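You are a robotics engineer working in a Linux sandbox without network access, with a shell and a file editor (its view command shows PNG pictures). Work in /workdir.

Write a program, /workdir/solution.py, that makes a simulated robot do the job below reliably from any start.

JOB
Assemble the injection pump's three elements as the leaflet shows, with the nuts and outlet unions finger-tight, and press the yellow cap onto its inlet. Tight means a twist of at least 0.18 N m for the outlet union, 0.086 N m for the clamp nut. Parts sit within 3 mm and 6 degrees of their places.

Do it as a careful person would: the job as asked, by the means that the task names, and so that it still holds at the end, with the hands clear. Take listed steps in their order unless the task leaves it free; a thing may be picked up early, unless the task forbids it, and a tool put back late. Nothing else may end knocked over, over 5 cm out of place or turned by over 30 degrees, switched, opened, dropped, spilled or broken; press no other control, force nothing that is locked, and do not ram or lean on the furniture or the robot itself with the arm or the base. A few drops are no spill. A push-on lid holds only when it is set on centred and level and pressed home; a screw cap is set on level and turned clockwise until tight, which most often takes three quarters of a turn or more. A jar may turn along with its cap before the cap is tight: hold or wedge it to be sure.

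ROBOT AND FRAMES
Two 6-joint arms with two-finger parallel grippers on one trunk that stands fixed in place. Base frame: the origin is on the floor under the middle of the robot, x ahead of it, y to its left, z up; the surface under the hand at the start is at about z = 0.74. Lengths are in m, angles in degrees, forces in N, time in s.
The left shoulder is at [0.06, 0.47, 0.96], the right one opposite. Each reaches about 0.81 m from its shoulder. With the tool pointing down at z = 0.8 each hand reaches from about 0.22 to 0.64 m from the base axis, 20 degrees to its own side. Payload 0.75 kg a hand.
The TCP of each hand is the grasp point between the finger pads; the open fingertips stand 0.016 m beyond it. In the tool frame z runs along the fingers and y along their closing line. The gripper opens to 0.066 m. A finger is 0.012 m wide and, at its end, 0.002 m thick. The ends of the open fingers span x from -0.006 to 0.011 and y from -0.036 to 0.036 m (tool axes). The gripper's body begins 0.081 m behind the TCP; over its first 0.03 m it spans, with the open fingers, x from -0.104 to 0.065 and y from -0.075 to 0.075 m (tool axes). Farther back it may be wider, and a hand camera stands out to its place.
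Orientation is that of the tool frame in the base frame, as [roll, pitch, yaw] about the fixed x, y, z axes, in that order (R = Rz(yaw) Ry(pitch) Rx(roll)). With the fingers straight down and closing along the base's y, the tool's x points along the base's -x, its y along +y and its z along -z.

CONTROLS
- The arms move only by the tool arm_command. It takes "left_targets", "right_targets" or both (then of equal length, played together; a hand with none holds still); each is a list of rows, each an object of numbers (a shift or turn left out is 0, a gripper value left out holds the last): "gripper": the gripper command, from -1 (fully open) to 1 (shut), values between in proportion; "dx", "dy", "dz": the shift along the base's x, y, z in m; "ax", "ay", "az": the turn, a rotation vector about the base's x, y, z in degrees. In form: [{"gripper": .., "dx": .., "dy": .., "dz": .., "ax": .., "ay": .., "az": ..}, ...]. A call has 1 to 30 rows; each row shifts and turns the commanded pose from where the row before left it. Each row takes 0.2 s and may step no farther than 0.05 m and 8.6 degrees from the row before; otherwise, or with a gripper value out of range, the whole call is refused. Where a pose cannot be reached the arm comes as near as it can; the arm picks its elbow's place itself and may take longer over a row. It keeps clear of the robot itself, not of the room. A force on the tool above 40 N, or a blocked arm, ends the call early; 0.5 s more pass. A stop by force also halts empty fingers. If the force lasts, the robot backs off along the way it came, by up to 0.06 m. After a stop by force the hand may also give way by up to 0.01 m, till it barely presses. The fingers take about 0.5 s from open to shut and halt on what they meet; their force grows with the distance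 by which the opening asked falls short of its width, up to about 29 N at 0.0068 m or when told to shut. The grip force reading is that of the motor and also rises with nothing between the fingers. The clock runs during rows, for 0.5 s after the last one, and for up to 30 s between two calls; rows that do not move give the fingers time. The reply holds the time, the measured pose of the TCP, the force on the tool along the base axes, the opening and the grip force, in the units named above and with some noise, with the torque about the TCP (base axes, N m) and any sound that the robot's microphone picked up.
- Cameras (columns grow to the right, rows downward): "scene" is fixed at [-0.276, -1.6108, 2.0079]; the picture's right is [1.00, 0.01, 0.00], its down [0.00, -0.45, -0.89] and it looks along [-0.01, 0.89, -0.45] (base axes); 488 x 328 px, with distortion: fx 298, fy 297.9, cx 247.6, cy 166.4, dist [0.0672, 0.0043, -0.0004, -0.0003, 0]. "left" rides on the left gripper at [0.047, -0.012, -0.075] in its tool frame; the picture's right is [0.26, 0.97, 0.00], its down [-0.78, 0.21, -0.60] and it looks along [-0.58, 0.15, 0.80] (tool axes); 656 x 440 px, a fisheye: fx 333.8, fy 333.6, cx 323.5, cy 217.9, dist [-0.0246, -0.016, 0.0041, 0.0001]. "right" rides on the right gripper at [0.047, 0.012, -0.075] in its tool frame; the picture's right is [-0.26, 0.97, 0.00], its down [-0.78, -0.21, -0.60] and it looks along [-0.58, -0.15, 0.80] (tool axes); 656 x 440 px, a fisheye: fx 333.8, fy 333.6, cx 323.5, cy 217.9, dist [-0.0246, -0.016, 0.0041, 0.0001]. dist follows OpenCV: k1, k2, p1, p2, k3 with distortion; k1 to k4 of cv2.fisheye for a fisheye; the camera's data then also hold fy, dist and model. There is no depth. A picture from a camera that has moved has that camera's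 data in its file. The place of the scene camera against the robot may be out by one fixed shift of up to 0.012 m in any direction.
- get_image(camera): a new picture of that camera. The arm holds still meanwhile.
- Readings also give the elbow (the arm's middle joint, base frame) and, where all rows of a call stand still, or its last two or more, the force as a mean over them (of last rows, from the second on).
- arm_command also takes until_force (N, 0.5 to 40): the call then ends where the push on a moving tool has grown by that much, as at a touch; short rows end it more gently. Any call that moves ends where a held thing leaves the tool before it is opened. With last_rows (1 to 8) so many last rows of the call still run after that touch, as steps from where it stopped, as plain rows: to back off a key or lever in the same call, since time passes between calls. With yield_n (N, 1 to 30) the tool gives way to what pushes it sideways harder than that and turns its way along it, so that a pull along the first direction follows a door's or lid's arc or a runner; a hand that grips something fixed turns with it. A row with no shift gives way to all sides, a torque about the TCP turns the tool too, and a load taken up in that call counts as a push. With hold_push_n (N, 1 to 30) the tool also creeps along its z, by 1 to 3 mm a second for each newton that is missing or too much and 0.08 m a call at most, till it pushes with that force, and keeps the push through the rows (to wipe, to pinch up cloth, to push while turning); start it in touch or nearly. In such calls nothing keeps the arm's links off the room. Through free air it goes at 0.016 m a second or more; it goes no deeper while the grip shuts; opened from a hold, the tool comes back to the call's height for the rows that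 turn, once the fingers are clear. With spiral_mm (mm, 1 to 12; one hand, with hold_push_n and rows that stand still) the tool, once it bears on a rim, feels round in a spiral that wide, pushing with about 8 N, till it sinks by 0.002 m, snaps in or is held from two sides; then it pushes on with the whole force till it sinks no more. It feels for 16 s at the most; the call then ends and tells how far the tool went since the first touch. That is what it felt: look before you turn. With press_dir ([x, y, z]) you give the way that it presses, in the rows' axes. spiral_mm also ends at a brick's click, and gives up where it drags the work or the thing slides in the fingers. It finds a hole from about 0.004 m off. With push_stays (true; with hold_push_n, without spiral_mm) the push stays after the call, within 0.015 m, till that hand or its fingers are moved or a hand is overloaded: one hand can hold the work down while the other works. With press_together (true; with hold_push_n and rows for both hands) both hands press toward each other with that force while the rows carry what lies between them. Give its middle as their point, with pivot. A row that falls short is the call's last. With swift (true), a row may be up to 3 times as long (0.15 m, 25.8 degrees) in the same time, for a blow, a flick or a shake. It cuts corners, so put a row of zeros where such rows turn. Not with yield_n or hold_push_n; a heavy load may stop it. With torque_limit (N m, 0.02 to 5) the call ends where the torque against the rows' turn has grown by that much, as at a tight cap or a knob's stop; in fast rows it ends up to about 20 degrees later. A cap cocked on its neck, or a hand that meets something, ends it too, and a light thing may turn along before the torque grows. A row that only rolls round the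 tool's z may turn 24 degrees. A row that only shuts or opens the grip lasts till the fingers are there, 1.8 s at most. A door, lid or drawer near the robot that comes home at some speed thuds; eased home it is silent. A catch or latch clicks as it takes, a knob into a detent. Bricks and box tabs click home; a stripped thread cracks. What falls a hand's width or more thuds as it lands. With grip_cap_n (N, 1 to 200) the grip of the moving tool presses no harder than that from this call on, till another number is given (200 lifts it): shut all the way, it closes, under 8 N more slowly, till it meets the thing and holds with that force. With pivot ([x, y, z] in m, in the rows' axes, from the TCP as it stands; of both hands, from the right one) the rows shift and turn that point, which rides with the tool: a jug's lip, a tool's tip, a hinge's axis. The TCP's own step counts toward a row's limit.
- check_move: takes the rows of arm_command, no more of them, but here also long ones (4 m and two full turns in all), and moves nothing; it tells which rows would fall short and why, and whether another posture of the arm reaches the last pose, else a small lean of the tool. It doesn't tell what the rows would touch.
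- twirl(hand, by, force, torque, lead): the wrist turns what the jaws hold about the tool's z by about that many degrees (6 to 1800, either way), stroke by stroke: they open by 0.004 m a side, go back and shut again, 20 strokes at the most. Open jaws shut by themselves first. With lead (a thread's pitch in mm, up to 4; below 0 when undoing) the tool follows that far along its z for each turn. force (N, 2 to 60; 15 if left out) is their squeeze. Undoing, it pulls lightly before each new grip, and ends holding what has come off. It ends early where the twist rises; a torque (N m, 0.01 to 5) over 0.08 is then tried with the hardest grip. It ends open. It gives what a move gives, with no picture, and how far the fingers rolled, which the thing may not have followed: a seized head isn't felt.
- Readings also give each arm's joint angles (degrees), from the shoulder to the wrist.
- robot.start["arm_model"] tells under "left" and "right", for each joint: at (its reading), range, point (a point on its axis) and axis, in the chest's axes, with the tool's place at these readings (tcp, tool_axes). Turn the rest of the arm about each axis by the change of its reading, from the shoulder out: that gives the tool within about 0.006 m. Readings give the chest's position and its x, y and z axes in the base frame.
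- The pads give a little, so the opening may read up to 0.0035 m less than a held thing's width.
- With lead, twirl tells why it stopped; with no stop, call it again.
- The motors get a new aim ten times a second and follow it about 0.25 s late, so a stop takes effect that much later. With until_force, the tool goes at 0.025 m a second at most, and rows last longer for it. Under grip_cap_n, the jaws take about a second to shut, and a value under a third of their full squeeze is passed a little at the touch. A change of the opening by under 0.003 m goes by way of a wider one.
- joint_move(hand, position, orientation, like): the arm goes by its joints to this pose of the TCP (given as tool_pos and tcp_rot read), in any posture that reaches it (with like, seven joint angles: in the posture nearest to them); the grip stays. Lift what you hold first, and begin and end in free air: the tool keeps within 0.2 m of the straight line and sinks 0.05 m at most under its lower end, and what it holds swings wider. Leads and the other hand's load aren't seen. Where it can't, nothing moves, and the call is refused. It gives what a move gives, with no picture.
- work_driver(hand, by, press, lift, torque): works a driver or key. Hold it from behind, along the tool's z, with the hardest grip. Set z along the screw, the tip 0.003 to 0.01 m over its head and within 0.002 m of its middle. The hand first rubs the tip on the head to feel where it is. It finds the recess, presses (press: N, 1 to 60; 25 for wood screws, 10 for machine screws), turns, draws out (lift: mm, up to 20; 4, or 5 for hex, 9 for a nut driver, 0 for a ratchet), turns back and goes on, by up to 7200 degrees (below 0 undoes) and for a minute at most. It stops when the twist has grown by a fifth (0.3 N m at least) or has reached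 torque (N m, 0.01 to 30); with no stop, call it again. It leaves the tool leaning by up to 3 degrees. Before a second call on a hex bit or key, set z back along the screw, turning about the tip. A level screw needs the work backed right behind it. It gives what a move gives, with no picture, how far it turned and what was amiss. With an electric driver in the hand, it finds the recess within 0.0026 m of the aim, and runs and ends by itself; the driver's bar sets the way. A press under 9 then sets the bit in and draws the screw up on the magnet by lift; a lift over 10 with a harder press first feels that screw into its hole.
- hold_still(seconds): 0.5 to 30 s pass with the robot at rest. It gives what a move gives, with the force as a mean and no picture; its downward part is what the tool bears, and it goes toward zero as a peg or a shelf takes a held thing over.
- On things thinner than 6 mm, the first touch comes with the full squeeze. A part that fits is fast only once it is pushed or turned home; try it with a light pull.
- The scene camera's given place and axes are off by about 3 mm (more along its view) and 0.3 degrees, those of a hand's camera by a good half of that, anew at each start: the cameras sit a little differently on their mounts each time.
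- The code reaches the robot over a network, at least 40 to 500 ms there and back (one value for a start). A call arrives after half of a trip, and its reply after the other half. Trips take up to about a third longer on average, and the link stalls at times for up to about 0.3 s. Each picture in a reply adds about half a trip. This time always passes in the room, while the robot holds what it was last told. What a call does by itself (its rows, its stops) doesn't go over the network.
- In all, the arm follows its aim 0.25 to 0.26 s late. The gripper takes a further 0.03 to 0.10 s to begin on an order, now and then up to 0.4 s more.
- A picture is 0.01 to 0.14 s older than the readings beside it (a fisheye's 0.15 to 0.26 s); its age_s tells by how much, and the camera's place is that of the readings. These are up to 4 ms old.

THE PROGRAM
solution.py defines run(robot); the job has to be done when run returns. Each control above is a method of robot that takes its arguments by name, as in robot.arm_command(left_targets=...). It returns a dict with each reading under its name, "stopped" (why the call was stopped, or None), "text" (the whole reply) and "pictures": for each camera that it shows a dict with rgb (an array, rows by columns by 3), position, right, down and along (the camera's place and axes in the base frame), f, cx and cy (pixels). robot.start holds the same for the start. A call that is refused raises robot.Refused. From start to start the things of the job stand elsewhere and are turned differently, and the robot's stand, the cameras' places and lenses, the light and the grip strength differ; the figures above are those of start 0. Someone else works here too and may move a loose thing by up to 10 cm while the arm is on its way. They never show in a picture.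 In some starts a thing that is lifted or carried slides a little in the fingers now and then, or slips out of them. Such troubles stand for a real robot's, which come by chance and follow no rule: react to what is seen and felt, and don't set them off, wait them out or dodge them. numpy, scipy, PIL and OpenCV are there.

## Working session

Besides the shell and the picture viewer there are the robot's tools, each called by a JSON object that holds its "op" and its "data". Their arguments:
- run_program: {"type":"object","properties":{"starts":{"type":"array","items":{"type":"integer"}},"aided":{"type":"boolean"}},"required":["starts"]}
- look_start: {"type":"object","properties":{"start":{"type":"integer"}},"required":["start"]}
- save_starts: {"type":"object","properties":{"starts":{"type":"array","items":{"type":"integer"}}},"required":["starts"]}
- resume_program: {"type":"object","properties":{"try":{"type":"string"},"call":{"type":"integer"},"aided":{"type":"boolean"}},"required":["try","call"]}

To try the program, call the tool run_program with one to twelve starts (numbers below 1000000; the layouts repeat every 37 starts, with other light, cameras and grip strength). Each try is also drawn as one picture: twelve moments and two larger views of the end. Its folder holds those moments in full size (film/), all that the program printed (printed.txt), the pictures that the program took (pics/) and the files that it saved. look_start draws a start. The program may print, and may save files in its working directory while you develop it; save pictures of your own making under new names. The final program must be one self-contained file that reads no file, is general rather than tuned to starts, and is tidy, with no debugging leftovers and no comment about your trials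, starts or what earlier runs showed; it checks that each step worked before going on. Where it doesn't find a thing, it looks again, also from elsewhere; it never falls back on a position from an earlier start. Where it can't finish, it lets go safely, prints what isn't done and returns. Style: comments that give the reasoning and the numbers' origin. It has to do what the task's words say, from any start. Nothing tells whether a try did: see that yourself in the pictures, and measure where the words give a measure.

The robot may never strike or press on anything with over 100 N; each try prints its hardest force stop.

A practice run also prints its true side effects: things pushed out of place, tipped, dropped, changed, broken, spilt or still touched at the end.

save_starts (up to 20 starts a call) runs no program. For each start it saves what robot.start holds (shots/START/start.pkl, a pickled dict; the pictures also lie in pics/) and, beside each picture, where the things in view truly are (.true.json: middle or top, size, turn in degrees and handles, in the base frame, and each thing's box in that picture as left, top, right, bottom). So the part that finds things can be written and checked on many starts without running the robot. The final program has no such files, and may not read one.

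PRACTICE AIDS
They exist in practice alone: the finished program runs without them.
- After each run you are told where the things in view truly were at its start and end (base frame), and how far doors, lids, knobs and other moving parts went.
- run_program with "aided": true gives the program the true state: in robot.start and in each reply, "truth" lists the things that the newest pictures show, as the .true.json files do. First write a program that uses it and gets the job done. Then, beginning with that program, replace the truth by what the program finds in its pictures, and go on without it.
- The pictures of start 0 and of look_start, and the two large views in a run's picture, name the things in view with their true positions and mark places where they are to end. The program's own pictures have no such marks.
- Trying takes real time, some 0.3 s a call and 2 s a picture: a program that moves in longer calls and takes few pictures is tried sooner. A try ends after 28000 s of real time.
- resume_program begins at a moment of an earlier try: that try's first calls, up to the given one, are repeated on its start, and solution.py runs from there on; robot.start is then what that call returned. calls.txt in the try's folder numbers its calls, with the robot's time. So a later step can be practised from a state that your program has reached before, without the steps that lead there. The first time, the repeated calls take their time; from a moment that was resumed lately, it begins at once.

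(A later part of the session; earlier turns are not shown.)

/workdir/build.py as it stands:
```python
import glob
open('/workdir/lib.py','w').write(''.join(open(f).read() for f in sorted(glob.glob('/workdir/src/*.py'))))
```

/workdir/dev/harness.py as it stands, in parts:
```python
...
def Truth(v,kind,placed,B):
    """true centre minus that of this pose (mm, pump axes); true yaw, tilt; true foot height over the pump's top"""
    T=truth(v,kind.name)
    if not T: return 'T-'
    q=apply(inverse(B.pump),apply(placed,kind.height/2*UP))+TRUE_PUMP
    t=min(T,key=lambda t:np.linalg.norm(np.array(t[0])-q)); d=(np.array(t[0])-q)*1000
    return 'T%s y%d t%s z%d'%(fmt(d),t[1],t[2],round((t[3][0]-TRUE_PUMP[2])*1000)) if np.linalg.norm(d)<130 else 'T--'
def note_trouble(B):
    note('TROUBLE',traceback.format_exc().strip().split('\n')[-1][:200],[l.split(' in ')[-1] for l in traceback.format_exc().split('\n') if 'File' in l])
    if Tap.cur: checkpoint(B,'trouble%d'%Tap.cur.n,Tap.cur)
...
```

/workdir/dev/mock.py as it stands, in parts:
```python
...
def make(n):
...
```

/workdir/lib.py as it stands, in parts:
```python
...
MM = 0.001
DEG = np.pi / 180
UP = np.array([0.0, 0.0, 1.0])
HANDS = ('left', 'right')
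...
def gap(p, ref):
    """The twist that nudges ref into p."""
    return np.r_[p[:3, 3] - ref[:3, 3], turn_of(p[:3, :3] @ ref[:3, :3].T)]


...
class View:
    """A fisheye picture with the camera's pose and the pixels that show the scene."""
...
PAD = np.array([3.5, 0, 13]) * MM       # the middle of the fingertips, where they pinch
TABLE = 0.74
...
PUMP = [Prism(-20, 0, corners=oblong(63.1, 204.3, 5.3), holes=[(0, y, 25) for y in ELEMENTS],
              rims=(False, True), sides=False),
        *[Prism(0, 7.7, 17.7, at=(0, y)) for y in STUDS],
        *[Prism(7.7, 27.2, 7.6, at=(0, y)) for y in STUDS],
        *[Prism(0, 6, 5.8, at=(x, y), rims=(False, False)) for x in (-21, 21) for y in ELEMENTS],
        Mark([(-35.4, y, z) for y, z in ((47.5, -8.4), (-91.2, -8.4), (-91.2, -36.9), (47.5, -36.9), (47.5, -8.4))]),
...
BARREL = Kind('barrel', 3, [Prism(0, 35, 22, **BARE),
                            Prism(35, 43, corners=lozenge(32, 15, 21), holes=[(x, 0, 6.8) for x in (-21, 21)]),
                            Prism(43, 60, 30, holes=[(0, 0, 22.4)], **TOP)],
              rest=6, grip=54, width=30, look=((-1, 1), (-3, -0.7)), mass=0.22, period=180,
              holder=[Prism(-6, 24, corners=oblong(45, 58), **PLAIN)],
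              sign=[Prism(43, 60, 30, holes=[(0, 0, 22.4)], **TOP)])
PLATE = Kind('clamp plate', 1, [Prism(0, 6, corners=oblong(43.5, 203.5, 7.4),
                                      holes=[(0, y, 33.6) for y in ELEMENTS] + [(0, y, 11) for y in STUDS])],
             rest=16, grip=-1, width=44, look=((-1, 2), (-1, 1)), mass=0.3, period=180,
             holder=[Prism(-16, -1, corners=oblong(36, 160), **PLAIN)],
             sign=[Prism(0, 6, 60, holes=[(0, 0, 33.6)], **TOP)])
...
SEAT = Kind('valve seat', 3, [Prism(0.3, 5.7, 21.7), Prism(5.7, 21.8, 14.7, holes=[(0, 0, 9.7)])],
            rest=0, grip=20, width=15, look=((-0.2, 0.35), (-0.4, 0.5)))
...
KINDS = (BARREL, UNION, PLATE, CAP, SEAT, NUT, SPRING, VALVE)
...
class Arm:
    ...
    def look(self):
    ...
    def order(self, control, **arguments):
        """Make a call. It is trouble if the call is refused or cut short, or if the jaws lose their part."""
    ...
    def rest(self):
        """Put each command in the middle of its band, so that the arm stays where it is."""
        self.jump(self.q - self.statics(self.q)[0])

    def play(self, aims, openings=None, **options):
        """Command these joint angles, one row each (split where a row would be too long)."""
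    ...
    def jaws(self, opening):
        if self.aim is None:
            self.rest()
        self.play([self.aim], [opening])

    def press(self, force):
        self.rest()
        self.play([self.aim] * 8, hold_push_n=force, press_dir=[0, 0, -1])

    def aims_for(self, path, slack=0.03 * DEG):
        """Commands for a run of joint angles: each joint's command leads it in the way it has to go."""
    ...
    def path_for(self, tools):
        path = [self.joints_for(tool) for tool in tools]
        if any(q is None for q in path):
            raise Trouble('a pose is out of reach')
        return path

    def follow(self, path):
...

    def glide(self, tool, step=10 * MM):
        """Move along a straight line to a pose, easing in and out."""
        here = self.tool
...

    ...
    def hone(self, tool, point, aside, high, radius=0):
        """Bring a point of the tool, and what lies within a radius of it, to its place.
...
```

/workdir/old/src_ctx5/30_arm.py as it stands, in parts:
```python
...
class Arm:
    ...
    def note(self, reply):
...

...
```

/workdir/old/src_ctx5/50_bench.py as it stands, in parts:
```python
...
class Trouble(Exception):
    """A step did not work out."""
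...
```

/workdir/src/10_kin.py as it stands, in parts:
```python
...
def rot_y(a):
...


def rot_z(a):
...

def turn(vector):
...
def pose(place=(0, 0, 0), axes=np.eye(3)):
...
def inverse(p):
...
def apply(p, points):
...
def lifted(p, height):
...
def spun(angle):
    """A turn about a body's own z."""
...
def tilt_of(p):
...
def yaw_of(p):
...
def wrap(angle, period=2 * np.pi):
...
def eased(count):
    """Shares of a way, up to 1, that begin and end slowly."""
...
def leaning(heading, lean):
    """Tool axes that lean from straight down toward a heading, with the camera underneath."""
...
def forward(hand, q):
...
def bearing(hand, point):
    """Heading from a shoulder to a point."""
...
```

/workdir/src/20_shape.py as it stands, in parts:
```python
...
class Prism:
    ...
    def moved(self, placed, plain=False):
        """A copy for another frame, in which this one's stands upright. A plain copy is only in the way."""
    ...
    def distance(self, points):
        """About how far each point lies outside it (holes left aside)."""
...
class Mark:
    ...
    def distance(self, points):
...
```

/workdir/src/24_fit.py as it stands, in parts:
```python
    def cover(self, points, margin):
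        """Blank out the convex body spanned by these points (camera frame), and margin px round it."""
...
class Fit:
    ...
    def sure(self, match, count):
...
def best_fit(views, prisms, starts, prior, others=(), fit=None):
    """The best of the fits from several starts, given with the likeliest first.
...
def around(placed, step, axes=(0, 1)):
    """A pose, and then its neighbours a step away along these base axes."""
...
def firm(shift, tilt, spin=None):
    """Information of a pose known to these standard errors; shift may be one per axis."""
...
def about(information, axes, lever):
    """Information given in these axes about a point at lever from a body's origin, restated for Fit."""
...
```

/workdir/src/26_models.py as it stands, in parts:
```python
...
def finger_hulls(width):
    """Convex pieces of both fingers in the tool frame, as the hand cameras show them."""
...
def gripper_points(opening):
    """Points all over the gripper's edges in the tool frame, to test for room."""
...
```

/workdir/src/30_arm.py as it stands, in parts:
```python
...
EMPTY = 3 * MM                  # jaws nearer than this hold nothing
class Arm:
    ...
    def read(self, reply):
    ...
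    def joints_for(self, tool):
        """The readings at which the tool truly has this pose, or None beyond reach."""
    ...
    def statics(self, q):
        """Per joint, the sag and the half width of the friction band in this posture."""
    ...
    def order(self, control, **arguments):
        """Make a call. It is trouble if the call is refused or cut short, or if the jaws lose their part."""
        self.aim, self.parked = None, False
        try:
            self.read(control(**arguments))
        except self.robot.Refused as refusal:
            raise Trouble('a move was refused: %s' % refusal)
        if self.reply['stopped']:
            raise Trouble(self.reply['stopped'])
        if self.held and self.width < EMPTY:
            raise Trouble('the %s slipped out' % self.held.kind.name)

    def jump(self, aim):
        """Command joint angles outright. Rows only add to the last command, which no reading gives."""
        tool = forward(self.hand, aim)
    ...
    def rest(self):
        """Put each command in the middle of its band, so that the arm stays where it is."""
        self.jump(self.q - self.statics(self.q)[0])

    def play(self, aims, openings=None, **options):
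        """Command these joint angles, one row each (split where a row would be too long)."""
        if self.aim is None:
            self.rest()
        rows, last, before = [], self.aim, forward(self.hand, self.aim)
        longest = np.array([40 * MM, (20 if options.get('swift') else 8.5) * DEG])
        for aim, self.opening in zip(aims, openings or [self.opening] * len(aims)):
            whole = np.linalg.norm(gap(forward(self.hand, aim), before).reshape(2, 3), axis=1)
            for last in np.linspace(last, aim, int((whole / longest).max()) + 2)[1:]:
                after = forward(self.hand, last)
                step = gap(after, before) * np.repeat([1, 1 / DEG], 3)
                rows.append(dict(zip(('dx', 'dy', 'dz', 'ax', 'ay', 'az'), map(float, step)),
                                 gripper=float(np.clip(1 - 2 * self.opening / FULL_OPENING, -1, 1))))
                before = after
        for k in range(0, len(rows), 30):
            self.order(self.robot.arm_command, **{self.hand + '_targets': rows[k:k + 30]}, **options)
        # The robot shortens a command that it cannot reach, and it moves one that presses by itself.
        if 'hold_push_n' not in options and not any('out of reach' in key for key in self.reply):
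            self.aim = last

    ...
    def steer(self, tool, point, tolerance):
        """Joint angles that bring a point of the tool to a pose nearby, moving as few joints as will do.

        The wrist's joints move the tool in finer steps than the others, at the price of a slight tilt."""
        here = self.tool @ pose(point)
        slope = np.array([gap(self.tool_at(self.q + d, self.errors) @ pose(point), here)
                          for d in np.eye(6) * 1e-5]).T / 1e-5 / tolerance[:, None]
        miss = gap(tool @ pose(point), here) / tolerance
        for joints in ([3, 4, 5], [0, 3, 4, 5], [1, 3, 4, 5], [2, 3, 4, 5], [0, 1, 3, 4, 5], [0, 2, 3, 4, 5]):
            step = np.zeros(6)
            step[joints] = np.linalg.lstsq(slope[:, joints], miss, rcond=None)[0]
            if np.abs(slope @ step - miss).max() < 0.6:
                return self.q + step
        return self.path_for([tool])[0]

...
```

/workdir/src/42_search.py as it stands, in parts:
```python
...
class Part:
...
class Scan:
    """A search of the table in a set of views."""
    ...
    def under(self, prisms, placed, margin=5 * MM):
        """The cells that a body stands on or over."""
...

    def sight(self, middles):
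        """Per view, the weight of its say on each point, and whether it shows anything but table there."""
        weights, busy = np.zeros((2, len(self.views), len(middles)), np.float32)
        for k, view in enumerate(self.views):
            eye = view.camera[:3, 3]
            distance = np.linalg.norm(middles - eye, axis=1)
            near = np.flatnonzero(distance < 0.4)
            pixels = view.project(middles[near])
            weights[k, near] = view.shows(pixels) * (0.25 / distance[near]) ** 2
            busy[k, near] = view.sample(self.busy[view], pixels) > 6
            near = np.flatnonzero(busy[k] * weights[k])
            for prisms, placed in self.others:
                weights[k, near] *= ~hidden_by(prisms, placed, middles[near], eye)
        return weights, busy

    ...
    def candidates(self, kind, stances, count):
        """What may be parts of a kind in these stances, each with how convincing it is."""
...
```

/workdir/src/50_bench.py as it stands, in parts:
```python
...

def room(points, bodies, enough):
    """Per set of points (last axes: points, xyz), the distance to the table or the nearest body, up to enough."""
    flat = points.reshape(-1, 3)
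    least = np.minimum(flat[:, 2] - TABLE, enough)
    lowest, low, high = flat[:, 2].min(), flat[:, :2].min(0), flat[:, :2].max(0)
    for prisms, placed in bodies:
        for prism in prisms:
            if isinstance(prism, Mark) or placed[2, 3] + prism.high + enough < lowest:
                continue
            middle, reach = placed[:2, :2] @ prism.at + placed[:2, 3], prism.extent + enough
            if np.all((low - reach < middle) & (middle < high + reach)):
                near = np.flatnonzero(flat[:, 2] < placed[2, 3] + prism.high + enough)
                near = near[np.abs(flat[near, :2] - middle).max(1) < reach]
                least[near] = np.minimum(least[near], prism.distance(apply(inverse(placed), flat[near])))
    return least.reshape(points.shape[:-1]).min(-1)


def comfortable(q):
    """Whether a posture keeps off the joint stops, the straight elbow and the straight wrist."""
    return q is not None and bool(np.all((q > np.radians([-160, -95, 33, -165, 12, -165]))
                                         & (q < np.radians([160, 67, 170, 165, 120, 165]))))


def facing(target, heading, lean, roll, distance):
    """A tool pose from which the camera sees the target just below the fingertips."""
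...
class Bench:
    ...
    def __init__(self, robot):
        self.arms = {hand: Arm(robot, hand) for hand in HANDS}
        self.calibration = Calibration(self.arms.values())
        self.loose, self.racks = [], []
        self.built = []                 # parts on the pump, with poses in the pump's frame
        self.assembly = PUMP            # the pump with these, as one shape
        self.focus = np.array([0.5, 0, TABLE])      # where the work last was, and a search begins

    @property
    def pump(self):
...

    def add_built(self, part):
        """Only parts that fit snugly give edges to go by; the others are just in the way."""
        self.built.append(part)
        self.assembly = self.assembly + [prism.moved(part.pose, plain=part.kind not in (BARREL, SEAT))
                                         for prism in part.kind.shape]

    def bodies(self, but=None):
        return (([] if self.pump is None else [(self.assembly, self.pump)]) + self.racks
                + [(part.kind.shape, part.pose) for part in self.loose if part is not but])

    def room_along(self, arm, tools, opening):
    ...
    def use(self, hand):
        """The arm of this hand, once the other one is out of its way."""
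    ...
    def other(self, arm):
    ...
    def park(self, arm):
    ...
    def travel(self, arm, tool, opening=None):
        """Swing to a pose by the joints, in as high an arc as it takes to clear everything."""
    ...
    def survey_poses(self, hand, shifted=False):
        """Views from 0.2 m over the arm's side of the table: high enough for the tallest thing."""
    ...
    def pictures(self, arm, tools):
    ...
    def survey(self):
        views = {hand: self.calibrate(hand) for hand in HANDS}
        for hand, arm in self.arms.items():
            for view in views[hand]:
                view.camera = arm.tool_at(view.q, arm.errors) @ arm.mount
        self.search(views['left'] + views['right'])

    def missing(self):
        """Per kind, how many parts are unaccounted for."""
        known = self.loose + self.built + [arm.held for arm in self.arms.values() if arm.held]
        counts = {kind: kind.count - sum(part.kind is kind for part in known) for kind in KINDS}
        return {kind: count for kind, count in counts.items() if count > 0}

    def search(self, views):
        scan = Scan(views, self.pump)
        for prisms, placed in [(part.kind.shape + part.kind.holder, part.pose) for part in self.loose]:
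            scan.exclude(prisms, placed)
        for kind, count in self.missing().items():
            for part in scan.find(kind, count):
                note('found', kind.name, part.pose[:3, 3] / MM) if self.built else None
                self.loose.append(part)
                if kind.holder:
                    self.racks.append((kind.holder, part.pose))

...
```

```bash
cd /workdir; python3 - <<'EOF'
def sub(p,a,b,n=1):
    s=open(p).read(); assert s.count(a)>=1,(p,a); open(p,'w').write(s.replace(a,b))
sub('src/42_search.py','''    def sight(self, middles):''','''    def claim(self, part, holder=()):
        """Keep a part's cells out of the further search. Tells whether it was not taken for another one."""
        cell = np.rint((part.middle - self.grid[0, 0])[:2] / self.CELL).astype(int)
        free = self.free[tuple(np.clip(cell, 0, np.array(self.free.shape) - 1))]
        if free:
            self.free &= ~self.under([*part.kind.shape, *holder], part.pose)
        return free

    def sight(self, middles):''')
p='src/50_bench.py'
s=open(p).read()
s=s[:s.index('def room(')]+'''def room(points, bodies, enough, floor=TABLE):
    """Per set of points (last axes: points, xyz), the distance to the table or the nearest body, up to enough."""
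    flat = points.reshape(-1, 3)
    least = np.minimum(points[..., 2] - floor, enough).ravel()
    low, high = flat.min(0), flat.max(0)
    for prisms, placed in bodies:
        axis = placed[:3, 2]
        for prism in prisms:
            if isinstance(prism, Mark):
                continue
            middle = apply(placed, [*prism.at, (prism.low + prism.high) / 2])
            reach = (prism.high - prism.low) / 2 * np.abs(axis) + prism.extent * np.sqrt(1.0001 - axis ** 2) + enough
            if np.all((low - reach < middle) & (middle < high + reach)):
                near = np.flatnonzero(flat[:, 2] < middle[2] + reach[2])
                near = near[np.all(np.abs(flat[near] - middle) < reach, axis=1)]
                least[near] = np.minimum(least[near], prism.distance(apply(inverse(placed), flat[near])))
    return least.reshape(points.shape[:-1]).min(-1)


'''+s[s.index('def comfortable'):]
s=s.replace('''        self.loose, self.racks = [], []
        self.built = []                 # parts on the pump, with poses in the pump's frame
        self.assembly = PUMP            # the pump with these, as one shape
''','''        self.loose, self.racks = [], []
        self.refuted = []               # parts that a search gave, but that a close look did not find
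        self.built = {}                 # per place on the pump, the part there with its pose in the pump's frame
        self.assembly = PUMP            # the pump with these, as one shape
''')
s=s.replace('''    def add_built(self, part):
        """Only parts that fit snugly give edges to go by; the others are just in the way."""
        self.built.append(part)
        self.assembly = self.assembly + [prism.moved(part.pose, plain=part.kind not in (BARREL, SEAT))
                                         for prism in part.kind.shape]
''','''    def record(self, place, part):
        """Note the part at a place, or None. Only those that fit snugly give edges to go by."""
        self.built = {where: what for where, what in {**self.built, place: part}.items() if what}
        self.assembly = PUMP + [prism.moved(each.pose, plain=each.kind not in (BARREL, SEAT))
                                for each in self.built.values() for prism in each.kind.shape]
''')
s=s.replace("        self.search(views['left'] + views['right'])\n","        self.search(views['left'] + views['right'], fallen=False)\n        self.hunt()\n")
s=s.replace("known = self.loose + self.built + [arm.held for arm in self.arms.values() if arm.held]","known = [*self.loose, *self.built.values(), *(arm.held for arm in self.arms.values() if arm.held)]")
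s=s[:s.index('    def search(self')]+'''    def search(self, views, fallen, least=0):
        """Take note of the missing parts that these views show at least so convincingly."""
        def doubt(part):
            return sum(0.15 for old in self.refuted
                       if old.kind is part.kind and np.linalg.norm(old.middle - part.middle) < 8 * MM)

        scan = Scan(views, self.pump)
        for part in self.loose:
            scan.claim(part)
        for kind, count in self.missing().items():
            found = [(rating - doubt(part), part, kind.holder * laid_out) for rating, part, laid_out
                     in scan.candidates(kind, kind.stances if fallen else kind.stances[:1], count)]
            for rating, part, holder in sorted(found, key=lambda entry: -entry[0]):
                note('  candidate', kind.name, rating, part.middle / MM, tilt_of(part.pose) / DEG, Truth(views, kind, part.pose, self)) if fallen else None
                if rating > least and kind in self.missing() and scan.claim(part, holder):
                    note('found', kind.name, rating, part.middle / MM) if fallen else None
                    self.loose.append(part)
                    self.racks += [(holder, part.pose)] * bool(holder)

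    def hunt(self):
        """Look for what is missing in ever more pictures, beginning where the work last was.

        Until the whole table has been seen, only a clear find counts."""
        posts = [(hand, tool) for hand in HANDS for tool in self.survey_poses(hand) + self.survey_poses(hand, True)]
        posts.sort(key=lambda post: np.linalg.norm(post[1][:2, 3] - self.focus[:2] - [0.02, 0]))
        views = []
        for batch, least in ((posts[:4], 0.85), (posts[4:12], 0.75), (posts[12:], 0.55)):
            if self.missing():
                for hand, tool in sorted(batch, key=lambda post: post[0]):
                    views += self.pictures(self.use(hand), [tool])
                self.search(views, True, least)


'''
open(p,'w').write(s)

# arm
p='src/30_arm.py'
sub(p,'''        """Put each command in the middle of its band, so that the arm stays where it is."""
        self.jump(self.q - self.statics(self.q)[0])
''','''        """Put each command in the middle of its band, so that the arm stays where it is."""
        try:
            self.jump(self.q - self.statics(self.q)[0])
        except Trouble:
            # Against a joint's stop or a thing this can fail. The command is then at the readings, or near.
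            self.aim = self.q
            self.check_hold()
''')
sub(p,'''            raise Trouble(self.reply['stopped'])
        if self.held and self.width < EMPTY:
''','''            raise Trouble(self.reply['stopped'])
        self.check_hold()

    def check_hold(self):
        if self.held and self.width < EMPTY:
''')
sub(p,'''        longest = np.array([40 * MM, (20 if options.get('swift') else 8.5) * DEG])
''','''        # Shift, turn, and any one joint's step: with a longer one the robot might take another posture.
        longest = np.array([40 * MM, 8.5 * DEG, 12 * DEG]) * [1, *[2.4 if options.get('swift') else 1] * 2]
''')
sub(p,'''            whole = np.linalg.norm(gap(forward(self.hand, aim), before).reshape(2, 3), axis=1)
''','''            whole = [*np.linalg.norm(gap(forward(self.hand, aim), before).reshape(2, 3), axis=1), np.abs(aim - last).max()]
''')
sub(p,'''            if np.abs(slope @ step - miss).max() < 0.6:''','''            if np.abs(slope @ step - miss).max() < 0.6 and np.abs(step).max() < 3 * DEG:''')
EOF
cat > src/55_plan.py <<'EOF'
# ---------------------------------------------------------------- choosing how to grip

SPARE = 14 * MM         # how much wider than a part the jaws open
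STAND_OFF = 65 * MM     # from here the camera sees a part whole, just below the fingertips
STROKE = 60 * DEG       # from one pair of a hexagon's flats to the next
SPINS = np.arange(36) * 10 * DEG

# grip: the tool's pose in the part's frame. width: the part's between the pads. goal: its pose when put down.
Plan = collections.namedtuple('Plan', 'merit arm part grip width goal')


def best(plans):
    return max(plans, key=lambda plan: plan.merit, default=Plan(-np.inf, *[None] * 5))


def backed(tool, distance):
    return tool @ pose((0, 0, -distance))


def heading_of(tool):
    return np.arctan2(-tool[0, 1], tool[1, 1])


def grips(kind, anyhow):
    """Ways to grip a part: tool pose, width, and turns of that round the part, each with what speaks against it.

    To be fitted, a part is held near its top with the camera underneath, and a hexagon by its flats.
    Just to be moved or stood up, it may be held anyhow."""
    if kind is PLATE:
        # Across the plate near its middle, or its weight would swing it. The hand leans along it, and to fit
        # it also to the side, which keeps the shoulder off its stop. On the bare table it has to grip high.
        ways = itertools.product((-6, -10, -14), (0, 5.5), (50, 46, 54), (10, 6, 14))
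        for offset, height, lean, side in [(0, 5.5, lean, 0) for lean in range(0, 51, 10)] if anyhow else ways:
            grip = pose(np.array([0, offset, height]) * MM, rot_y(-side * DEG) @ leaning(90 * DEG, lean * DEG))
            against = (abs(offset + 6) + height + abs(lean - 50) + abs(side - 10)) / 3 * (not anyhow)
            yield grip @ pose(-PAD), kind.width, [(0, against), (np.pi, against)]
        return
    for rank, (height, width) in enumerate(kind.holds if anyhow else kind.holds[:1]):
        leans = range(15, 56, 5)
        if anyhow:      # from the end that the hold is nearer to, or from the side
            leans = [*range(-50, 65, 5), 75, 90] if height > 0.4 * kind.height else range(125, 181, 10)
        askew = np.abs(wrap(SPINS, STROKE)) / DEG * (kind.period == STROKE and rank == 0)
        for lean in leans:
            # The steeper the camera looks down, the better it sees into holes.
            against = min(abs(lean - 15) / 15, 2.5) - 1 + 2 * rank + askew / 5
            spins = [pair for pair, off in zip(zip(SPINS, against), askew) if anyhow or off < 1]
            yield pose(height * UP, leaning(0, lean * DEG)) @ pose(-PAD), width, spins


class Planner(Bench):
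    """Rates ways to pick a part up and put it down."""

    def clearance(self, tools, opening, but=None):
        points = gripper_points(round(opening, 3))
        floor = TABLE - 5 * MM * (points[:, 2] > 0)       # only the fingertips may brush the table
        return room(np.array([apply(tool, points) for tool in tools]), self.bodies(but), 8 * MM, floor).min()

    def rate(self, arm, part, tool, width, rise=45 * MM, sweep=0):
        """Merit of a grip, with the ways there and away and with a sweep round the part's axis.

        It is the room for the gripper in mm, up to 8, less something for a stretched or twisted arm."""
        if tool[2, 2] > -np.cos(65 * DEG) or not comfortable(arm.joints_for(tool)):
            return -np.inf
        pad = pose(apply(tool, PAD))
        tools = [tool, backed(tool, 20 * MM), backed(tool, STAND_OFF), lifted(tool, rise)]
        tools += [pad @ spun(share * sweep) @ inverse(pad) @ tool for share in (-0.5, -0.25, 0.25, 0.5) if sweep]
        joints = list(itertools.takewhile(comfortable, map(arm.joints_for, tools)))
        if len(joints) < len(tools):
            return -np.inf
        elbow, wrist = np.min(joints, 0)[[2, 4]] / DEG
        twist = abs(wrap(heading_of(tool) - bearing(arm.hand, tool[:3, 3]))) / DEG
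        return (self.clearance(tools, width + SPARE, part) / MM
                + min(elbow - 50, 0) / 5 + min(wrist - 30, 0) / 8 - min(twist, 80) / 40)

    def plan(self, arm, part, goals, drawback, anyhow=False, **way):
        """The best way for an arm to take a part to one of the goals, turned about its own axis as need be."""
        options = []
        for grip, width, spins in grips(part.kind, anyhow):
            puts = [(self.rate(arm, part, goal @ grip, width, **way), goal) for goal in goals]
            puts = [(put, goal) for put, goal in puts if put > -3]
            for spin, against in spins if puts else ():
                pick = self.rate(arm, part, part.pose @ spun(spin) @ grip, width)
                options += [Plan(min(pick, put) + (pick + put) / 4 - against - drawback(goal @ spun(-spin)),
                                 arm, part, spun(spin) @ grip, width, goal @ spun(-spin))
                            for put, goal in puts if pick > -3]
        return best(options)

    def plan_fitting(self, parts, place):
        """The best way to take one of these parts straight to a place on the pump."""
        def drawback(goal):
            return np.inf if place.kind.keyed and abs(wrap(yaw_of(inverse(home) @ goal), np.pi)) > DEG else 0

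        home = self.pump @ lifted(place.pose, 0 if place.pitch else place.stop)
        goals = [home @ spun(spin) for spin in SPINS]
        return best(self.plan(arm, part, goals, drawback, rise=place.entry + 12 * MM, sweep=STROKE * bool(place.pitch))
                    for arm in self.arms.values() for part in parts)

    def free_spot(self, part):
        """A bare spot in the middle of the table, where both arms reach well."""
        def clearance(spot):
            points = apply(pose(spot + 10 * MM * UP, self.pump[:3, :3]), part.kind.points * [1, 1, 0])
            return room(points, self.bodies(part), 70 * MM, floor=0)

        return max((np.array([x, y, TABLE]) for y in (0.02, -0.02, 0.06, -0.07, 0.11, -0.12) for x in (0.38, 0.35)),
                   key=clearance)

    def rests(self, part):
        """Poses in which to put a part down, and a measure of how far any pose is from the handiest.

        That is upright at the free spot, and turned as on the pump if that matters. It may take a step
        on its side to get there."""
        def disorder(placed):
            away = 4 * (np.linalg.norm((Part(kind, placed).middle - spot)[:2]) > 40 * MM)
            if kind is PLATE and placed[2, 3] > TABLE + 10 * MM:
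                return 0 if self.racked(placed) else 30
            if tilt_of(placed) < 20 * DEG:
                return away + kind.keyed * abs(wrap(yaw_of(inverse(self.pump) @ placed), np.pi)) / (15 * DEG) + 8 * (kind is PLATE)
            return away + 15 + 15 * (tilt_of(placed) > 135 * DEG)

        kind, spot = part.kind, self.free_spot(part)
        stances = [np.eye(4), kind.stances[1] @ spun(-90 * DEG)][:1 if kind is PLATE else 2]
        goals = [pose(spot, self.pump[:3, :3] @ rot_z(yaw)) @ pose(-Part(kind, stance).middle * (1 - UP)) @ stance
                 for stance in stances for yaw in SPINS]
        return goals, disorder

    def plan_shift(self, parts):
        """The best way to make one of these parts handier."""
        plans = []
        for part in parts:
            goals, disorder = self.rests(part)
            worst = disorder(part.pose) - 1
            plans += [self.plan(arm, part, goals, lambda goal: disorder(goal) if disorder(goal) < worst else np.inf, True)
                      for arm in self.arms.values()]
        return best(plans)
EOF
python3 build.py; cat > dev/t52.py <<'EOF'
# which fallen poses can be stood up directly?
from mock import *
R,B=make(0); B.loose=[]
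K=[k for k in KINDS if k.name.endswith(sys.argv[1])][0]; st=K.stances[int(sys.argv[2])]
for xy in [(0.38,0.02),(0.45,0.2),(0.6,0.22),(0.55,0.45),(0.42,-0.15),(0.68,-0.2)]:
    row=[]; t=time.time()
    for yaw in range(0,360,30) if abs(st[2,2])<0.9 else [0]:
        p=Part(K,pose((*xy,TABLE),rot_z((yaw+90)*DEG))@pose(-Part(K,st).middle*(1-UP))@st); B.loose=[p]
        goals,dis=B.rests(p)
        P=best(B.plan(a,p,goals,dis,True) for a in B.arms.values())
        row.append('   --    ' if P.arm is None else '%s%s%4.0f/%3.0f'%(P.arm.hand[0],'U' if tilt_of(P.goal)<0.3 else '_',np.degrees(np.arctan2(-P.grip[2,0],-P.grip[2,2])),P.merit))
    print(xy,' '.join(row),'%.0fs'%(time.time()-t))
EOF
cd dev; (python3 t52.py barrel 1 > /tmp/a.txt & python3 t52.py valve 1 > /tmp/b.txt; wait); cat /tmp/a.txt /tmp/b.txt
```

```text
(0.38, 0.02) l_  90/ -6 r_  90/ -7 lU  40/  8 lU  40/  9 lU -25/  8 lU  40/  9 rU  40/  9 rU  40/  9 lU  60/  9 rU  40/  9 rU  40/  9 rU -50/  8 57s
(0.45, 0.2) lU  60/ -1 lU  50/  9 lU  40/  9 lU  40/  8 lU  40/  8 lU  45/  8 lU  40/  9 lU  40/  9 lU  40/  9 lU  60/  9 l_  90/ -5 l_ 135/ -7 48s
(0.6, 0.22) l_ 125/-13 l_  90/ -8 lU  60/  0 lU -50/  4 lU  45/  8 lU  60/  8 lU  55/  5 l_  90/ -7 l_  90/ -8 l_ 125/-13 l_ 125/ -8 l_ 125/ -9 59s
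(0.55, 0.45) l_  90/ -5 lU  60/  8 lU  45/  9 lU  40/  9 lU  40/  9 lU  40/  8 lU  45/  8 lU  40/  9 lU  45/  8 lU  40/  9 lU  60/  9 lU  60/  8 83s
(0.42, -0.15) rU  55/  9 r_  90/ -7 lU -50/  3 rU  60/  9 rU  40/  9 rU  40/  9 rU  40/  9 rU  40/  8 rU  40/  8 rU  40/  9 rU  40/  9 rU  40/  9 72s
(0.68, -0.2)    --        --        --        --        --        --     rU -50/ -2 rU -50/ -0 rU  40/  2    --        --     r_  90/-18 78s
(0.38, 0.02) l_  90/ -6 r_  90/ -5 lU  45/  8 lU  40/  8 lU  60/  6 lU  60/  8 rU  40/  8 lU  40/  8 lU  60/  7 rU  45/  8 rU  60/  8 rU -45/  0 58s
(0.45, 0.2) lU  60/  6 lU  60/  8 lU  60/  8 lU  50/  8 lU -30/  8 lU -30/  5 lU  40/  8 lU  40/  8 lU  40/  8 lU  60/  7 l_  90/ -5 l_  90/ -5 49s
(0.6, 0.22) l_  90/ -7 lU  60/ -0 lU  60/  1 lU  60/  4 lU  50/  8 lU  60/  6 lU  60/  6 lU  60/ -2 l_  90/ -9 l_  90/-16 l_  90/-12 l_  90/-11 64s
(0.55, 0.45) lU  60/  7 lU  60/  8 lU  60/  9 lU  40/  8 lU  40/  8 lU -30/  8 lU  60/  5 lU  60/  8 lU  45/  8 lU  40/  8 lU  60/  9 lU  60/  8 83s
(0.42, -0.15) rU  60/  7 r_  90/ -5 rU  60/ -2 rU  60/  9 rU  40/  8 rU  40/  8 rU  40/  8 rU -35/  7 rU -30/  8 rU  40/  8 rU  40/  8 rU  60/  6 74s
(0.68, -0.2)    --        --        --        --        --        --        --     rU -45/ -2    --        --        --        --     79s
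```

```bash
cd /workdir; python3 - <<'EOF'
def sub(p,a,b,n=1):
    s=open(p).read(); assert s.count(a)>=1,(p,a); open(p,'w').write(s.replace(a,b))
p='src/55_plan.py'
s=open(p).read()
s=s[:s.index('    def rests(self')]+'''    def plan_shift(self, part):
        """The best way to make a part handier. That is upright at the free spot, and turned as on the pump.

        It may take a step on its side to get there, best with its foot pointing away from the robot.
        The plate is handiest on its rack, where the fingers can reach below it."""
        def disorder(placed):
            if any(np.linalg.norm(placed[:3, 3] - rack[:3, 3]) < 8 * MM for rack in racks):
                return -4
            away = 4 * (np.linalg.norm((Part(kind, placed).middle - spot)[:2]) > 40 * MM)
            if Part(kind, placed).stands:
                return away + kind.keyed * abs(wrap(yaw_of(inverse(self.pump) @ placed), np.pi)) / (15 * DEG)
            return away + 16 + 4 * placed[0, 2] + 12 * (tilt_of(placed) > 135 * DEG)

        def drawback(goal):
            return disorder(goal) if disorder(goal) < disorder(part.pose) - 1 else np.inf

        kind, spot = part.kind, self.free_spot(part)
        racks = [rack.pose for rack in self.racks if rack.kind is kind is PLATE]
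        goals = self.rests(kind, spot, on_side=not part.stands) + racks
        return best(self.plan(arm, part, goals, drawback, anyhow=True) for arm in self.arms.values())

    def rests(self, kind, spot, on_side):
        """Poses of a part at a spot on the table: upright, and perhaps on its side with its x downward."""
        stances = [np.eye(4)] + [kind.stances[1] @ spun(-90 * DEG)] * (on_side and kind is not PLATE)
        return [pose(spot, self.pump[:3, :3] @ rot_z(yaw)) @ pose(Part(kind, stance).middle * (UP - 1)) @ stance
                for stance in stances for yaw in SPINS]
'''
open(p,'w').write(s)
p='src/50_bench.py'
sub(p,'''        return (([] if self.pump is None else [(self.assembly, self.pump)]) + self.racks
''','''        return (([] if self.pump is None else [(self.assembly, self.pump)])
                + [(rack.kind.holder, rack.pose) for rack in self.racks]
''')
sub(p,'''        self.loose, self.racks = [], []
''','''        self.loose = []
        self.racks = []                 # the parts that have a holder, as they were laid out
''')
sub(p,"self.racks += [(holder, part.pose)] * bool(holder)","self.racks += [Part(kind, part.pose)] * bool(holder)")
EOF
cat > src/60_handle.py <<'EOF'


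# ---------------------------------------------------------------- picking a part up and putting it in

class Place:
    """Where a part belongs, in the pump's frame. Given in mm, kept in m.

    entry: the height above its home at which it can first touch something.
    stop: the height at which it is let go, or at which its thread takes."""

    def __init__(self, kind, x, y, z, entry, stop, pitch=0):
        self.kind, self.pose = kind, pose(np.array([x, y, z]) * MM)
        self.entry, self.stop, self.pitch = entry * MM, stop * MM, pitch * MM
        self.name = kind.name + (' at y = %d mm' % y if kind.count > 1 else '')


class Hands(Planner):
    """The moves that handle one part."""

    def inspect(self, view, part):
        """Measure a loose part anew from close up. Since it was last seen, it may have been moved."""
        kind = part.kind
        turns = (0, 20, -20) if kind.period == STROKE else (0,)
        starts = [start @ spun(angle * DEG) for angle in turns for start in around(part.pose, 3.5 * MM)]
        fit = best_fit([view], kind.shape, starts, part.prior(), self.bodies(part))
        note('inspect', gap(fit.pose, part.pose) * U6, fit.match, fit.count, Truth(view, kind, fit.pose, self))
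        if not fit.sure(0.45, 15):
            self.loose.remove(part)
            self.refuted.append(part)
            raise Trouble('the %s is no longer where it was' % kind.name)
        for rack in self.racks:
            rack.pose = fit.pose if rack.pose is part.pose else rack.pose
        part.pose = fit.pose

    def fetch(self, plan):
        arm, part, kind = self.use(plan.arm.hand), plan.part, plan.part.kind
        note('fetch', arm.hand, kind.name, plan.merit, np.arccos(-plan.grip[2, 2]) / DEG, heading_of(plan.goal @ plan.grip) / DEG, tilt_of(part.pose) / DEG, tilt_of(plan.goal) / DEG)
        self.focus = part.middle
        self.travel(arm, backed(part.pose @ plan.grip, STAND_OFF), plan.width + SPARE)
        self.inspect(arm.look(), part)
        tool = part.pose @ plan.grip
        arm.glide(lifted(tool, 1 * MM), 7 * MM)
        arm.hone(tool, PAD, 1.2 * MM, 1.5 * MM)
        arm.rest()
        arm.jaws(0)
        note('closed', arm.width / MM, gap(arm.tool, tool) * U6)
        self.loose.remove(part)
        if not 0.5 < arm.width / plan.width < 1.5:
            self.refuted.append(part)
            raise Trouble('the jaws did not close on the %s as they should' % kind.name)
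        # The jaws have centred it, and turned a hexagon to lie flat on them.
        held = inverse(arm.tool) @ part.pose
        held[1, 3] -= apply(held, apply(plan.grip, PAD))[1]
        flat = kind.period == STROKE and plan.width == kind.width
        arm.held = Part(kind, held @ spun(flat * wrap(heading_of(plan.grip), STROKE)))
        arm.glide(lifted(arm.tool, 40 * MM), 4 * MM)
        self.in_hand(arm, arm.look())

    def in_hand(self, arm, view):
        """Measure the held part. It can slide down between the pads, and a heavy one can swing there."""
        kind, expected = arm.held.kind, arm.tool @ arm.held.pose
        across, pad = arm.tool[:3, 1], apply(arm.tool, PAD)
        ahead = np.cross(across, UP) / np.linalg.norm(np.cross(across, UP))
        axes = np.c_[ahead, across, np.cross(ahead, across)]
        prior = about(np.diag(1 / np.array([1 * MM, 0.25 * MM, 1.5 * MM, 1 * DEG, 2 * DEG, 2 * DEG]) ** 2),
                      axes, pad - expected[:3, 3])

        def starts(slides, swings):
            return [pose(pad + axes[:, 2] * slide * MM, turn(across * swing * DEG)) @ pose(-pad) @ expected
                    for swing in swings for slide in slides]

        whole = View(view.picture, view.camera)     # the part lies in front of the fingers
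        fit = best_fit([whole], kind.shape, starts((0, -2, 2, -4, 4, -6, -8), [0]), prior)
        if fit.match < 0.5 and kind.mass > 0.1:
            fit = best_fit([whole], kind.shape, starts((0, -3, -6), sorted(range(-30, 31, 4), key=abs)), prior, fit=fit)
        note('in hand', gap(fit.pose, expected) * U6, fit.match, fit.count, Truth(view, kind, fit.pose, self))
        if fit.sure(0.38, 15):
            arm.held.pose = inverse(arm.tool) @ fit.pose
        return whole

    def pump_in(self, view, part):
        """The pump's pose as this picture has it, which cancels what is left of the arm's errors here."""
        fit = Fit([view], self.assembly, self.pump, firm(1.5 * MM, 0.15 * DEG), [(part.kind.shape, part.pose)],
                  reaches=(6, 4, 3, 2))
        note('pump', gap(fit.pose, self.pump) * U6, fit.match, fit.count)
        return fit.pose if fit.sure(0.4, 60) else self.pump

    def peer(self, arm, place, swing):
        """A picture of a place from some way off, from a direction swung out to the arm's side."""
        middle = apply(self.pump @ place.pose, (place.kind.height + place.entry / 2) * UP)
        heading = bearing(arm.hand, middle) - MIRROR[arm.hand] * swing
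        return self.pictures(arm, [facing(middle, heading, 35 * DEG, 0, 0.235)])[0]

    def gauge(self, arm, place, both):
        """Measure the held part, and give the pump's pose as this arm has to go by it.

        One camera tells depth poorly, so the other one may be asked as well. The plate needs that one
        alone, as it hides the pump from the hand that holds it."""
        kind, pump, views = place.kind, self.pump, []
        view = arm.look()
        whole = self.in_hand(arm, view)
        held = Part(kind, arm.tool @ arm.held.pose)
        if kind is not PLATE:
            pump, views = self.pump_in(view, held), [whole]
        if both or kind is PLATE:
            view = self.peer(self.other(arm), place, 15 * DEG)
            self.use(arm.hand)
            view.camera = pump @ inverse(self.pump_in(view, held)) @ view.camera
            for hull in finger_hulls(arm.width):
                view.cover(apply(inverse(view.camera) @ arm.tool, hull), 1)
            fit = best_fit(views + [view], kind.shape, around(held.pose, 2.5 * MM, (0, 1, 2)), firm(2 * MM, 1 * DEG),
                           [(self.assembly, pump)])
            note('watched', gap(fit.pose, held.pose) * U6, fit.match, fit.count)
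            if fit.sure(0.4, 40):
                arm.held.pose = inverse(arm.tool) @ fit.pose
        return pump

    def set_down(self, arm, goal):
        """Put the held part on the table or its rack. One put on its side may roll, and is looked for again."""
        part = Part(arm.held.kind, goal)
        self.focus = part.middle
        self.travel(arm, lifted(goal, 30 * MM) @ inverse(arm.held.pose))
        self.in_hand(arm, arm.look())
        tool = goal @ inverse(arm.held.pose)
        arm.glide(lifted(tool, 6 * MM), 6 * MM)
        arm.hone(lifted(tool, 5 * MM), PAD, 1.5 * MM, 3 * MM)
        arm.glide(lifted(tool, -2.5 * MM), 3 * MM)
        placed = arm.tool @ arm.held.pose
        note('down', gap(placed, goal) * U6)
        self.let_go(arm)
        if part.stands:
            self.loose.append(Part(part.kind, pose([*placed[:2, 3], goal[2, 3]], rot_z(yaw_of(placed)))))

    def let_go(self, arm):
        arm.rest()
        arm.held = None
        arm.jaws(min(arm.width + SPARE, FULL_OPENING))
        arm.glide(backed(arm.tool, STAND_OFF))

    def sink(self, arm, place, home):
        """Go down in stages, so that a part caught on a rim bears a few newtons only, and rub it free."""
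        def height():
            return (arm.tool @ arm.held.pose)[2, 3] - home[2, 3]

        def tool(level):
            return lifted(home, level) @ inverse(arm.held.pose)

        arm.hone(tool(place.entry + 4 * MM), arm.held.pose[:3, 3], 0.6 * MM, 2 * MM, place.kind.radius * place.kind.keyed)
        radii, goal, lowest = [1 * MM, 1.7 * MM, 2.4 * MM], place.entry + 1 * MM, place.stop - 2 * MM
        while goal > lowest:
            goal = max(goal - 11 * MM, lowest)
            arm.glide(tool(goal), 2.5 * MM)
            note('  at', goal / MM, gap(arm.tool @ arm.held.pose, home)[:5] * U6[:5])
            while height() > goal + 4.5 * MM:
                if not radii:
                    return False
                self.rub(arm, tool(max(goal - 1 * MM, height() - 6 * MM)), radii.pop(0))
                arm.glide(tool(goal - 1 * MM), 2.5 * MM)
                note('  rubbed', gap(arm.tool @ arm.held.pose, home)[:5] * U6[:5])
        return True

    def rub(self, arm, tool, radius):
        """Move the held part round in a small circle, turning it a little to and fro."""
        foot = pose(apply(tool, arm.held.pose[:3, 3]))
        twist = min(radius / arm.held.kind.radius, 3 * DEG) * arm.held.kind.keyed
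        moves = [pose(radius * rot_z(a)[:, 0], rot_z(twist * np.sin(2.5 * a))) for a in np.arange(12) * 45 * DEG]
        arm.follow(arm.path_for(foot @ move @ inverse(foot) @ tool for move in moves))

    def locate(self, view, place):
        """The part's pose in the pump's frame if it is anywhere between its entry and its home, or None."""
        kind = place.kind
        pump = self.pump_in(view, Part(kind, self.pump @ place.pose))
        turns = np.arange(4) * STROKE / 4 if kind.period == STROKE else [0]
        starts = [pump @ lifted(place.pose, height) @ spun(yaw)
                  for height in np.arange(0, place.entry + 2 * MM, 2.5 * MM) for yaw in turns]
        fit = best_fit([view], kind.shape, starts, firm([1 * MM, 1 * MM, 1.5 * MM], 2 * DEG, 8 * DEG), [(self.assembly, pump)])
        note('locate', gap(inverse(pump) @ fit.pose, place.pose) * U6, fit.match, fit.count, Truth(view, kind, fit.pose, self))
        # The black barrel and the glossy union show their edges less clearly than the rest.
        return inverse(pump) @ fit.pose if fit.sure(0.44 if kind in (BARREL, UNION) else 0.55, 35) else None

    def swing(self, arm, placed, grip, first, last):
        """Joint angles that carry a grip round its part's axis, from one angle to another."""
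        rows = 2 + int(abs(last - first) / (14 * DEG))
        shares = (eased(rows) + np.linspace(0, 1, rows + 1)[1:]) / 2
        return arm.path_for(placed @ spun(first + share * (last - first)) @ grip for share in shares)

    def run_down(self, plan, place, height, first):
        """Turn a nut or union down its thread, flat by flat. Tells whether it came tight.

        height: about how far it has to go. first: the angle at which the jaws now meet its flats.
        The arm leans too far to use its roll joint, so the whole hand swings round the thread. When the
        part stops, its corners force the jaws apart, which takes the full grip times the length of a flat:
        0.2 N m for the nut and 0.4 N m for the union, twice what is asked. For the last strokes the hand
        goes in thirds, so as to stop at the first sign of that."""
        arm, kind, last, lift = plan.arm, place.kind, -STROKE / 2, 0
        for _ in range(int(6 * height / place.pitch) + 20):
            placed, careful = lifted(plan.goal, max(height, 0) + lift), height < place.pitch / 2
            arm.rest()
            back = self.swing(arm, placed, plan.grip, wrap(heading_of(arm.tool) - heading_of(placed @ plan.grip)), first)
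            on = [] if careful else self.swing(arm, placed, plan.grip, first, last)
            # The jaws take three rows to open clear of the corners, and three to shut.
            arm.play([arm.aim] + arm.aims_for(back + back[-1:] * 3 + on),
                     [kind.width + 11 * MM] * (len(back) + 3) + [0] * (len(on) + 1), swift=True)
            widths, high = [arm.width], apply(arm.tool, PAD)[2] - apply(placed @ plan.grip, PAD)[2] + lift
            torques = [arm.reply[arm.hand + '_torque'][2]]
            if not 0.85 < arm.width / kind.width < 1.25:
                note('~ off', height / MM, arm.width / MM, high / MM)
                return False        # the jaws are not on the hexagon
            angles = np.linspace(first, last, 2 + int((first - last) / (21 * DEG)))
            for before, after in zip(angles, angles[1:]) if careful else ():
                arm.follow(self.swing(arm, placed, plan.grip, before, after))
                widths.append(arm.width)
                torques.append(arm.reply[arm.hand + '_torque'][2])
                # While the part turns freely, the width keeps within 0.3 mm and the torque under 0.2 N m.
                if arm.width > min(widths) + 0.55 * MM or arm.reply[arm.hand + '_torque'][2] > 0.45:
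                    note('~ tight', height / MM, np.array(widths) / MM, np.array(torques) * 100, high / MM, Truth(arm, kind, plan.goal, self))
                    return True
            note('~', height / MM, np.array(widths) / MM, np.array(torques) * 100, high / MM, lift / MM, Truth(arm, kind, plan.goal, self))
            height -= place.pitch * (first - last) / (2 * np.pi)
            first, lift = STROKE / 2, np.clip(lift - 0.5 * high, -4 * MM, 4 * MM)
        return False
EOF
cat > src/70_job.py <<'EOF'


# ---------------------------------------------------------------- the job

# The leaflet's order. The middle union goes first, while its neighbours are not yet in the way.
PLACES = ([Place(BARREL, 0, y, -36, entry=36, stop=0) for y in ELEMENTS]
          + [Place(PLATE, 0, 0, 7, entry=23, stop=7)]
          + [Place(NUT, 0, y, 13, entry=16, stop=7.6, pitch=1.25) for y in STUDS]
          + [Place(SEAT, 0, y, 11, entry=13, stop=5) for y in ELEMENTS]
          + [Place(VALVE, 0, y, 19, entry=14, stop=2) for y in ELEMENTS]
          + [Place(SPRING, 0, y, 40, entry=6, stop=0) for y in ELEMENTS[::-1]]
          + [Place(UNION, 0, y, 17, entry=41, stop=6, pitch=1.5) for y in (0, -50, 50)]
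          + [Place(CAP, *INLET, -15, entry=13, stop=5)])


class Job(Hands):
    def __init__(self, robot):
        super().__init__(robot)
        self.begun = None       # the plan by which a part may have been left at the present place

    def bring(self, place):
        """Pick up a part for a place with an arm that can put it there. Gives the plan followed."""
        for _ in range(6):
            if not any(part.kind is place.kind for part in self.loose) or self.lost:
                self.hunt()
            parts = [part for part in self.loose if part.kind is place.kind]
            if not parts:
                raise Trouble('no %s was found' % place.kind.name)
            plan = self.plan_fitting(parts, place)
            note('plan', plan.merit)
            # With less than about 2 mm of room, it is worth moving the part or a neighbour first.
            shift = self.detour(parts, plan) if plan.merit < 2 else None
            if shift:
                self.fetch(shift)
                self.set_down(shift.arm, shift.goal)
            elif plan.arm:
                self.fetch(plan)
                return plan
            else:
                break
        raise Trouble('no %s can be gripped' % place.kind.name)

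    def detour(self, parts, plan):
        """A plan to make one of these parts handier, or else to clear a neighbour away. None if that is no better."""
        near = sorted((other for other in self.loose if other not in parts and not other.kind.holder),
                      key=lambda other: min(np.linalg.norm(other.middle - part.middle) for part in parts))
        for chosen in (parts, near[:1]):
            shift = best(map(self.plan_shift, chosen))
            if shift.arm and (not plan.arm or shift.merit > max(plan.merit, 0)):
                return shift

    def insert(self, plan, place):
        """Lower the held part to its stop."""
        def tool(height):
            return lifted(home, height) @ inverse(arm.held.pose)

        arm, turned = plan.arm, spun(yaw_of(inverse(self.pump) @ plan.goal))
        home = self.pump @ place.pose @ turned
        self.focus = home[:3, 3]
        self.travel(arm, tool(place.entry + 30 * MM))
        for again in range(3):
            arm.glide(tool(place.entry + 8 * MM), 7 * MM)
            home = self.gauge(arm, place, both=again) @ place.pose @ turned
            if self.clearance([tool(place.stop)], arm.width) < -4 * MM or not comfortable(arm.joints_for(tool(place.stop)), 3):
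                raise Trouble('the %s sits badly in the jaws' % place.kind.name)
            self.begun, arm.heard = plan._replace(goal=home), ''
            if self.sink(arm, place, home):
                return
        raise Trouble('the %s does not go in' % place.kind.name)

    def fasten(self, plan, place):
        """Fasten the part that is held at its stop, and let go. Tells whether it is fast."""
        arm, fast = plan.arm, True
        if place.pitch:
            # Half a stroke with a light push starts the thread.
            start = lifted(plan.goal, place.stop - 3 * MM)
            arm.follow(arm.path_for(start @ spun(-share * STROKE / 2) @ inverse(arm.held.pose) for share in eased(8)))
            arm.held = None
            fast = self.run_down(plan, place, place.stop - place.pitch / 12, STROKE / 2)
        for force in (4, 8, 12, 16) if place.kind is CAP else ():
            if 'snap' not in arm.heard:
                arm.press(force)
                note('pressed', force, arm.heard)
        self.let_go(arm)
        return arm.heard.rfind('snap') > arm.heard.rfind('pop') if place.kind is CAP else fast

    def sightings(self, arm, place):
        """What is seen at a place: first from where the hand has let go, then from farther off."""
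        if place.kind is not PLATE:
            yield self.locate(arm.look(), place)
        for swing in (-15, 15):
            yield self.locate(self.peer(arm, place, swing * DEG), place)

    def settle(self, plan, place, fast):
        """See that the part at a place is home. One on its thread is turned on; any other is loose again."""
        arm, kind = self.use(plan.arm.hand), place.kind
        for _ in range(3):
            seen = None
            for sighting in self.sightings(arm, place):
                seen = seen if sighting is None else sighting
                if sighting is not None and (not fast or np.linalg.norm(gap(seen, place.pose)[:3]) < 2.8 * MM):
                    break
            if seen is None:
                break
            height = seen[2, 3] - place.pose[2, 3]
            if fast and np.linalg.norm(gap(seen, place.pose)[:3]) < 2.8 * MM:
                self.record(place, Part(kind, place.pose @ spun(yaw_of(seen) * (not kind.keyed))))
                return
            if not place.pitch or height > place.stop + 3 * MM:
                self.loose.append(Part(kind, self.pump @ pose(seen[:3, 3], rot_z(yaw_of(seen)))))
                break
            height, first = np.clip(height, 0, place.stop), wrap(yaw_of(inverse(plan.goal) @ self.pump @ seen), STROKE)
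            tool = lifted(plan.goal, height) @ plan.grip
            self.travel(arm, backed(tool, STAND_OFF), kind.width + SPARE)
            arm.glide(tool, 7 * MM)
            fast = self.run_down(plan, place, height - 1 * MM, first)       # the height seen may be 1 mm out
            self.let_go(arm)
        else:
            raise Trouble('the %s does not come tight' % kind.name)
        self.begun = None
        raise Trouble('the %s is not in its place' % kind.name)

    def attempt(self, place):
        fast = not place.pitch and place.kind is not CAP
        if not (self.begun and place.kind in self.missing()):
            self.begun = None
            self.insert(self.bring(place), place)
            fast = self.fasten(self.begun, place)
        self.settle(self.begun, place, fast)

    def withdraw(self, arm):
        """Get a hand away from whatever it was at, with its part if it still has that."""
        held, arm.held = arm.held, None
        if held:
            arm.jaws(0)
        if held and arm.width > EMPTY:
            arm.held = held
            arm.glide(lifted(arm.tool, 50 * MM), 4 * MM)
            self.in_hand(arm, arm.look())
        else:
            self.focus = apply(arm.tool, PAD) if held else self.focus
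            arm.jaws(min(arm.width + SPARE, FULL_OPENING) if arm.opening == 0 else arm.opening)
            arm.glide(backed(arm.tool, 40 * MM), 5 * MM)

    def clear_hands(self):
        """After trouble: withdraw, and put down what is still held."""
        for arm in self.arms.values():
            if not arm.parked:
                self.withdraw(arm)
        for arm in self.arms.values():
            if arm.held:
                part, grip = arm.held, inverse(arm.held.pose)
                goals = [goal @ spun(-heading_of(grip)) for goal in self.rests(part.kind, self.free_spot(part), True)]
                self.set_down(self.use(arm.hand), max(goals, key=lambda goal: self.rate(arm, part, goal @ grip, arm.width)
                                                      + 10 * goal[2, 2]))

    def mount(self, place):
        self.begun = None
        for again in range(8):
            try:
                if again:
                    self.clear_hands()
                return self.attempt(place)
            except Trouble as trouble:
                print('%s: %s' % (place.name, trouble))
                note_trouble(self)
        raise Trouble('the %s could not be fitted' % place.name)

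    def retire(self):
        """Put down what is held and take both hands away."""
        for _ in range(3):
            try:
                self.clear_hands()
                for arm in self.arms.values():
                    self.park(arm)
                return
            except Trouble as trouble:
                print('Clearing the hands: %s' % trouble)


def run(robot):
    job = Job(robot)
    try:
        job.survey()
        for place in PLACES:
            job.mount(place)
    except Trouble as trouble:
        print('Stopped: %s. Not done: %s.' % (trouble, ', '.join(place.name for place in PLACES if place not in job.built)))
    job.retire()
EOF
```

```text
(no output)
```

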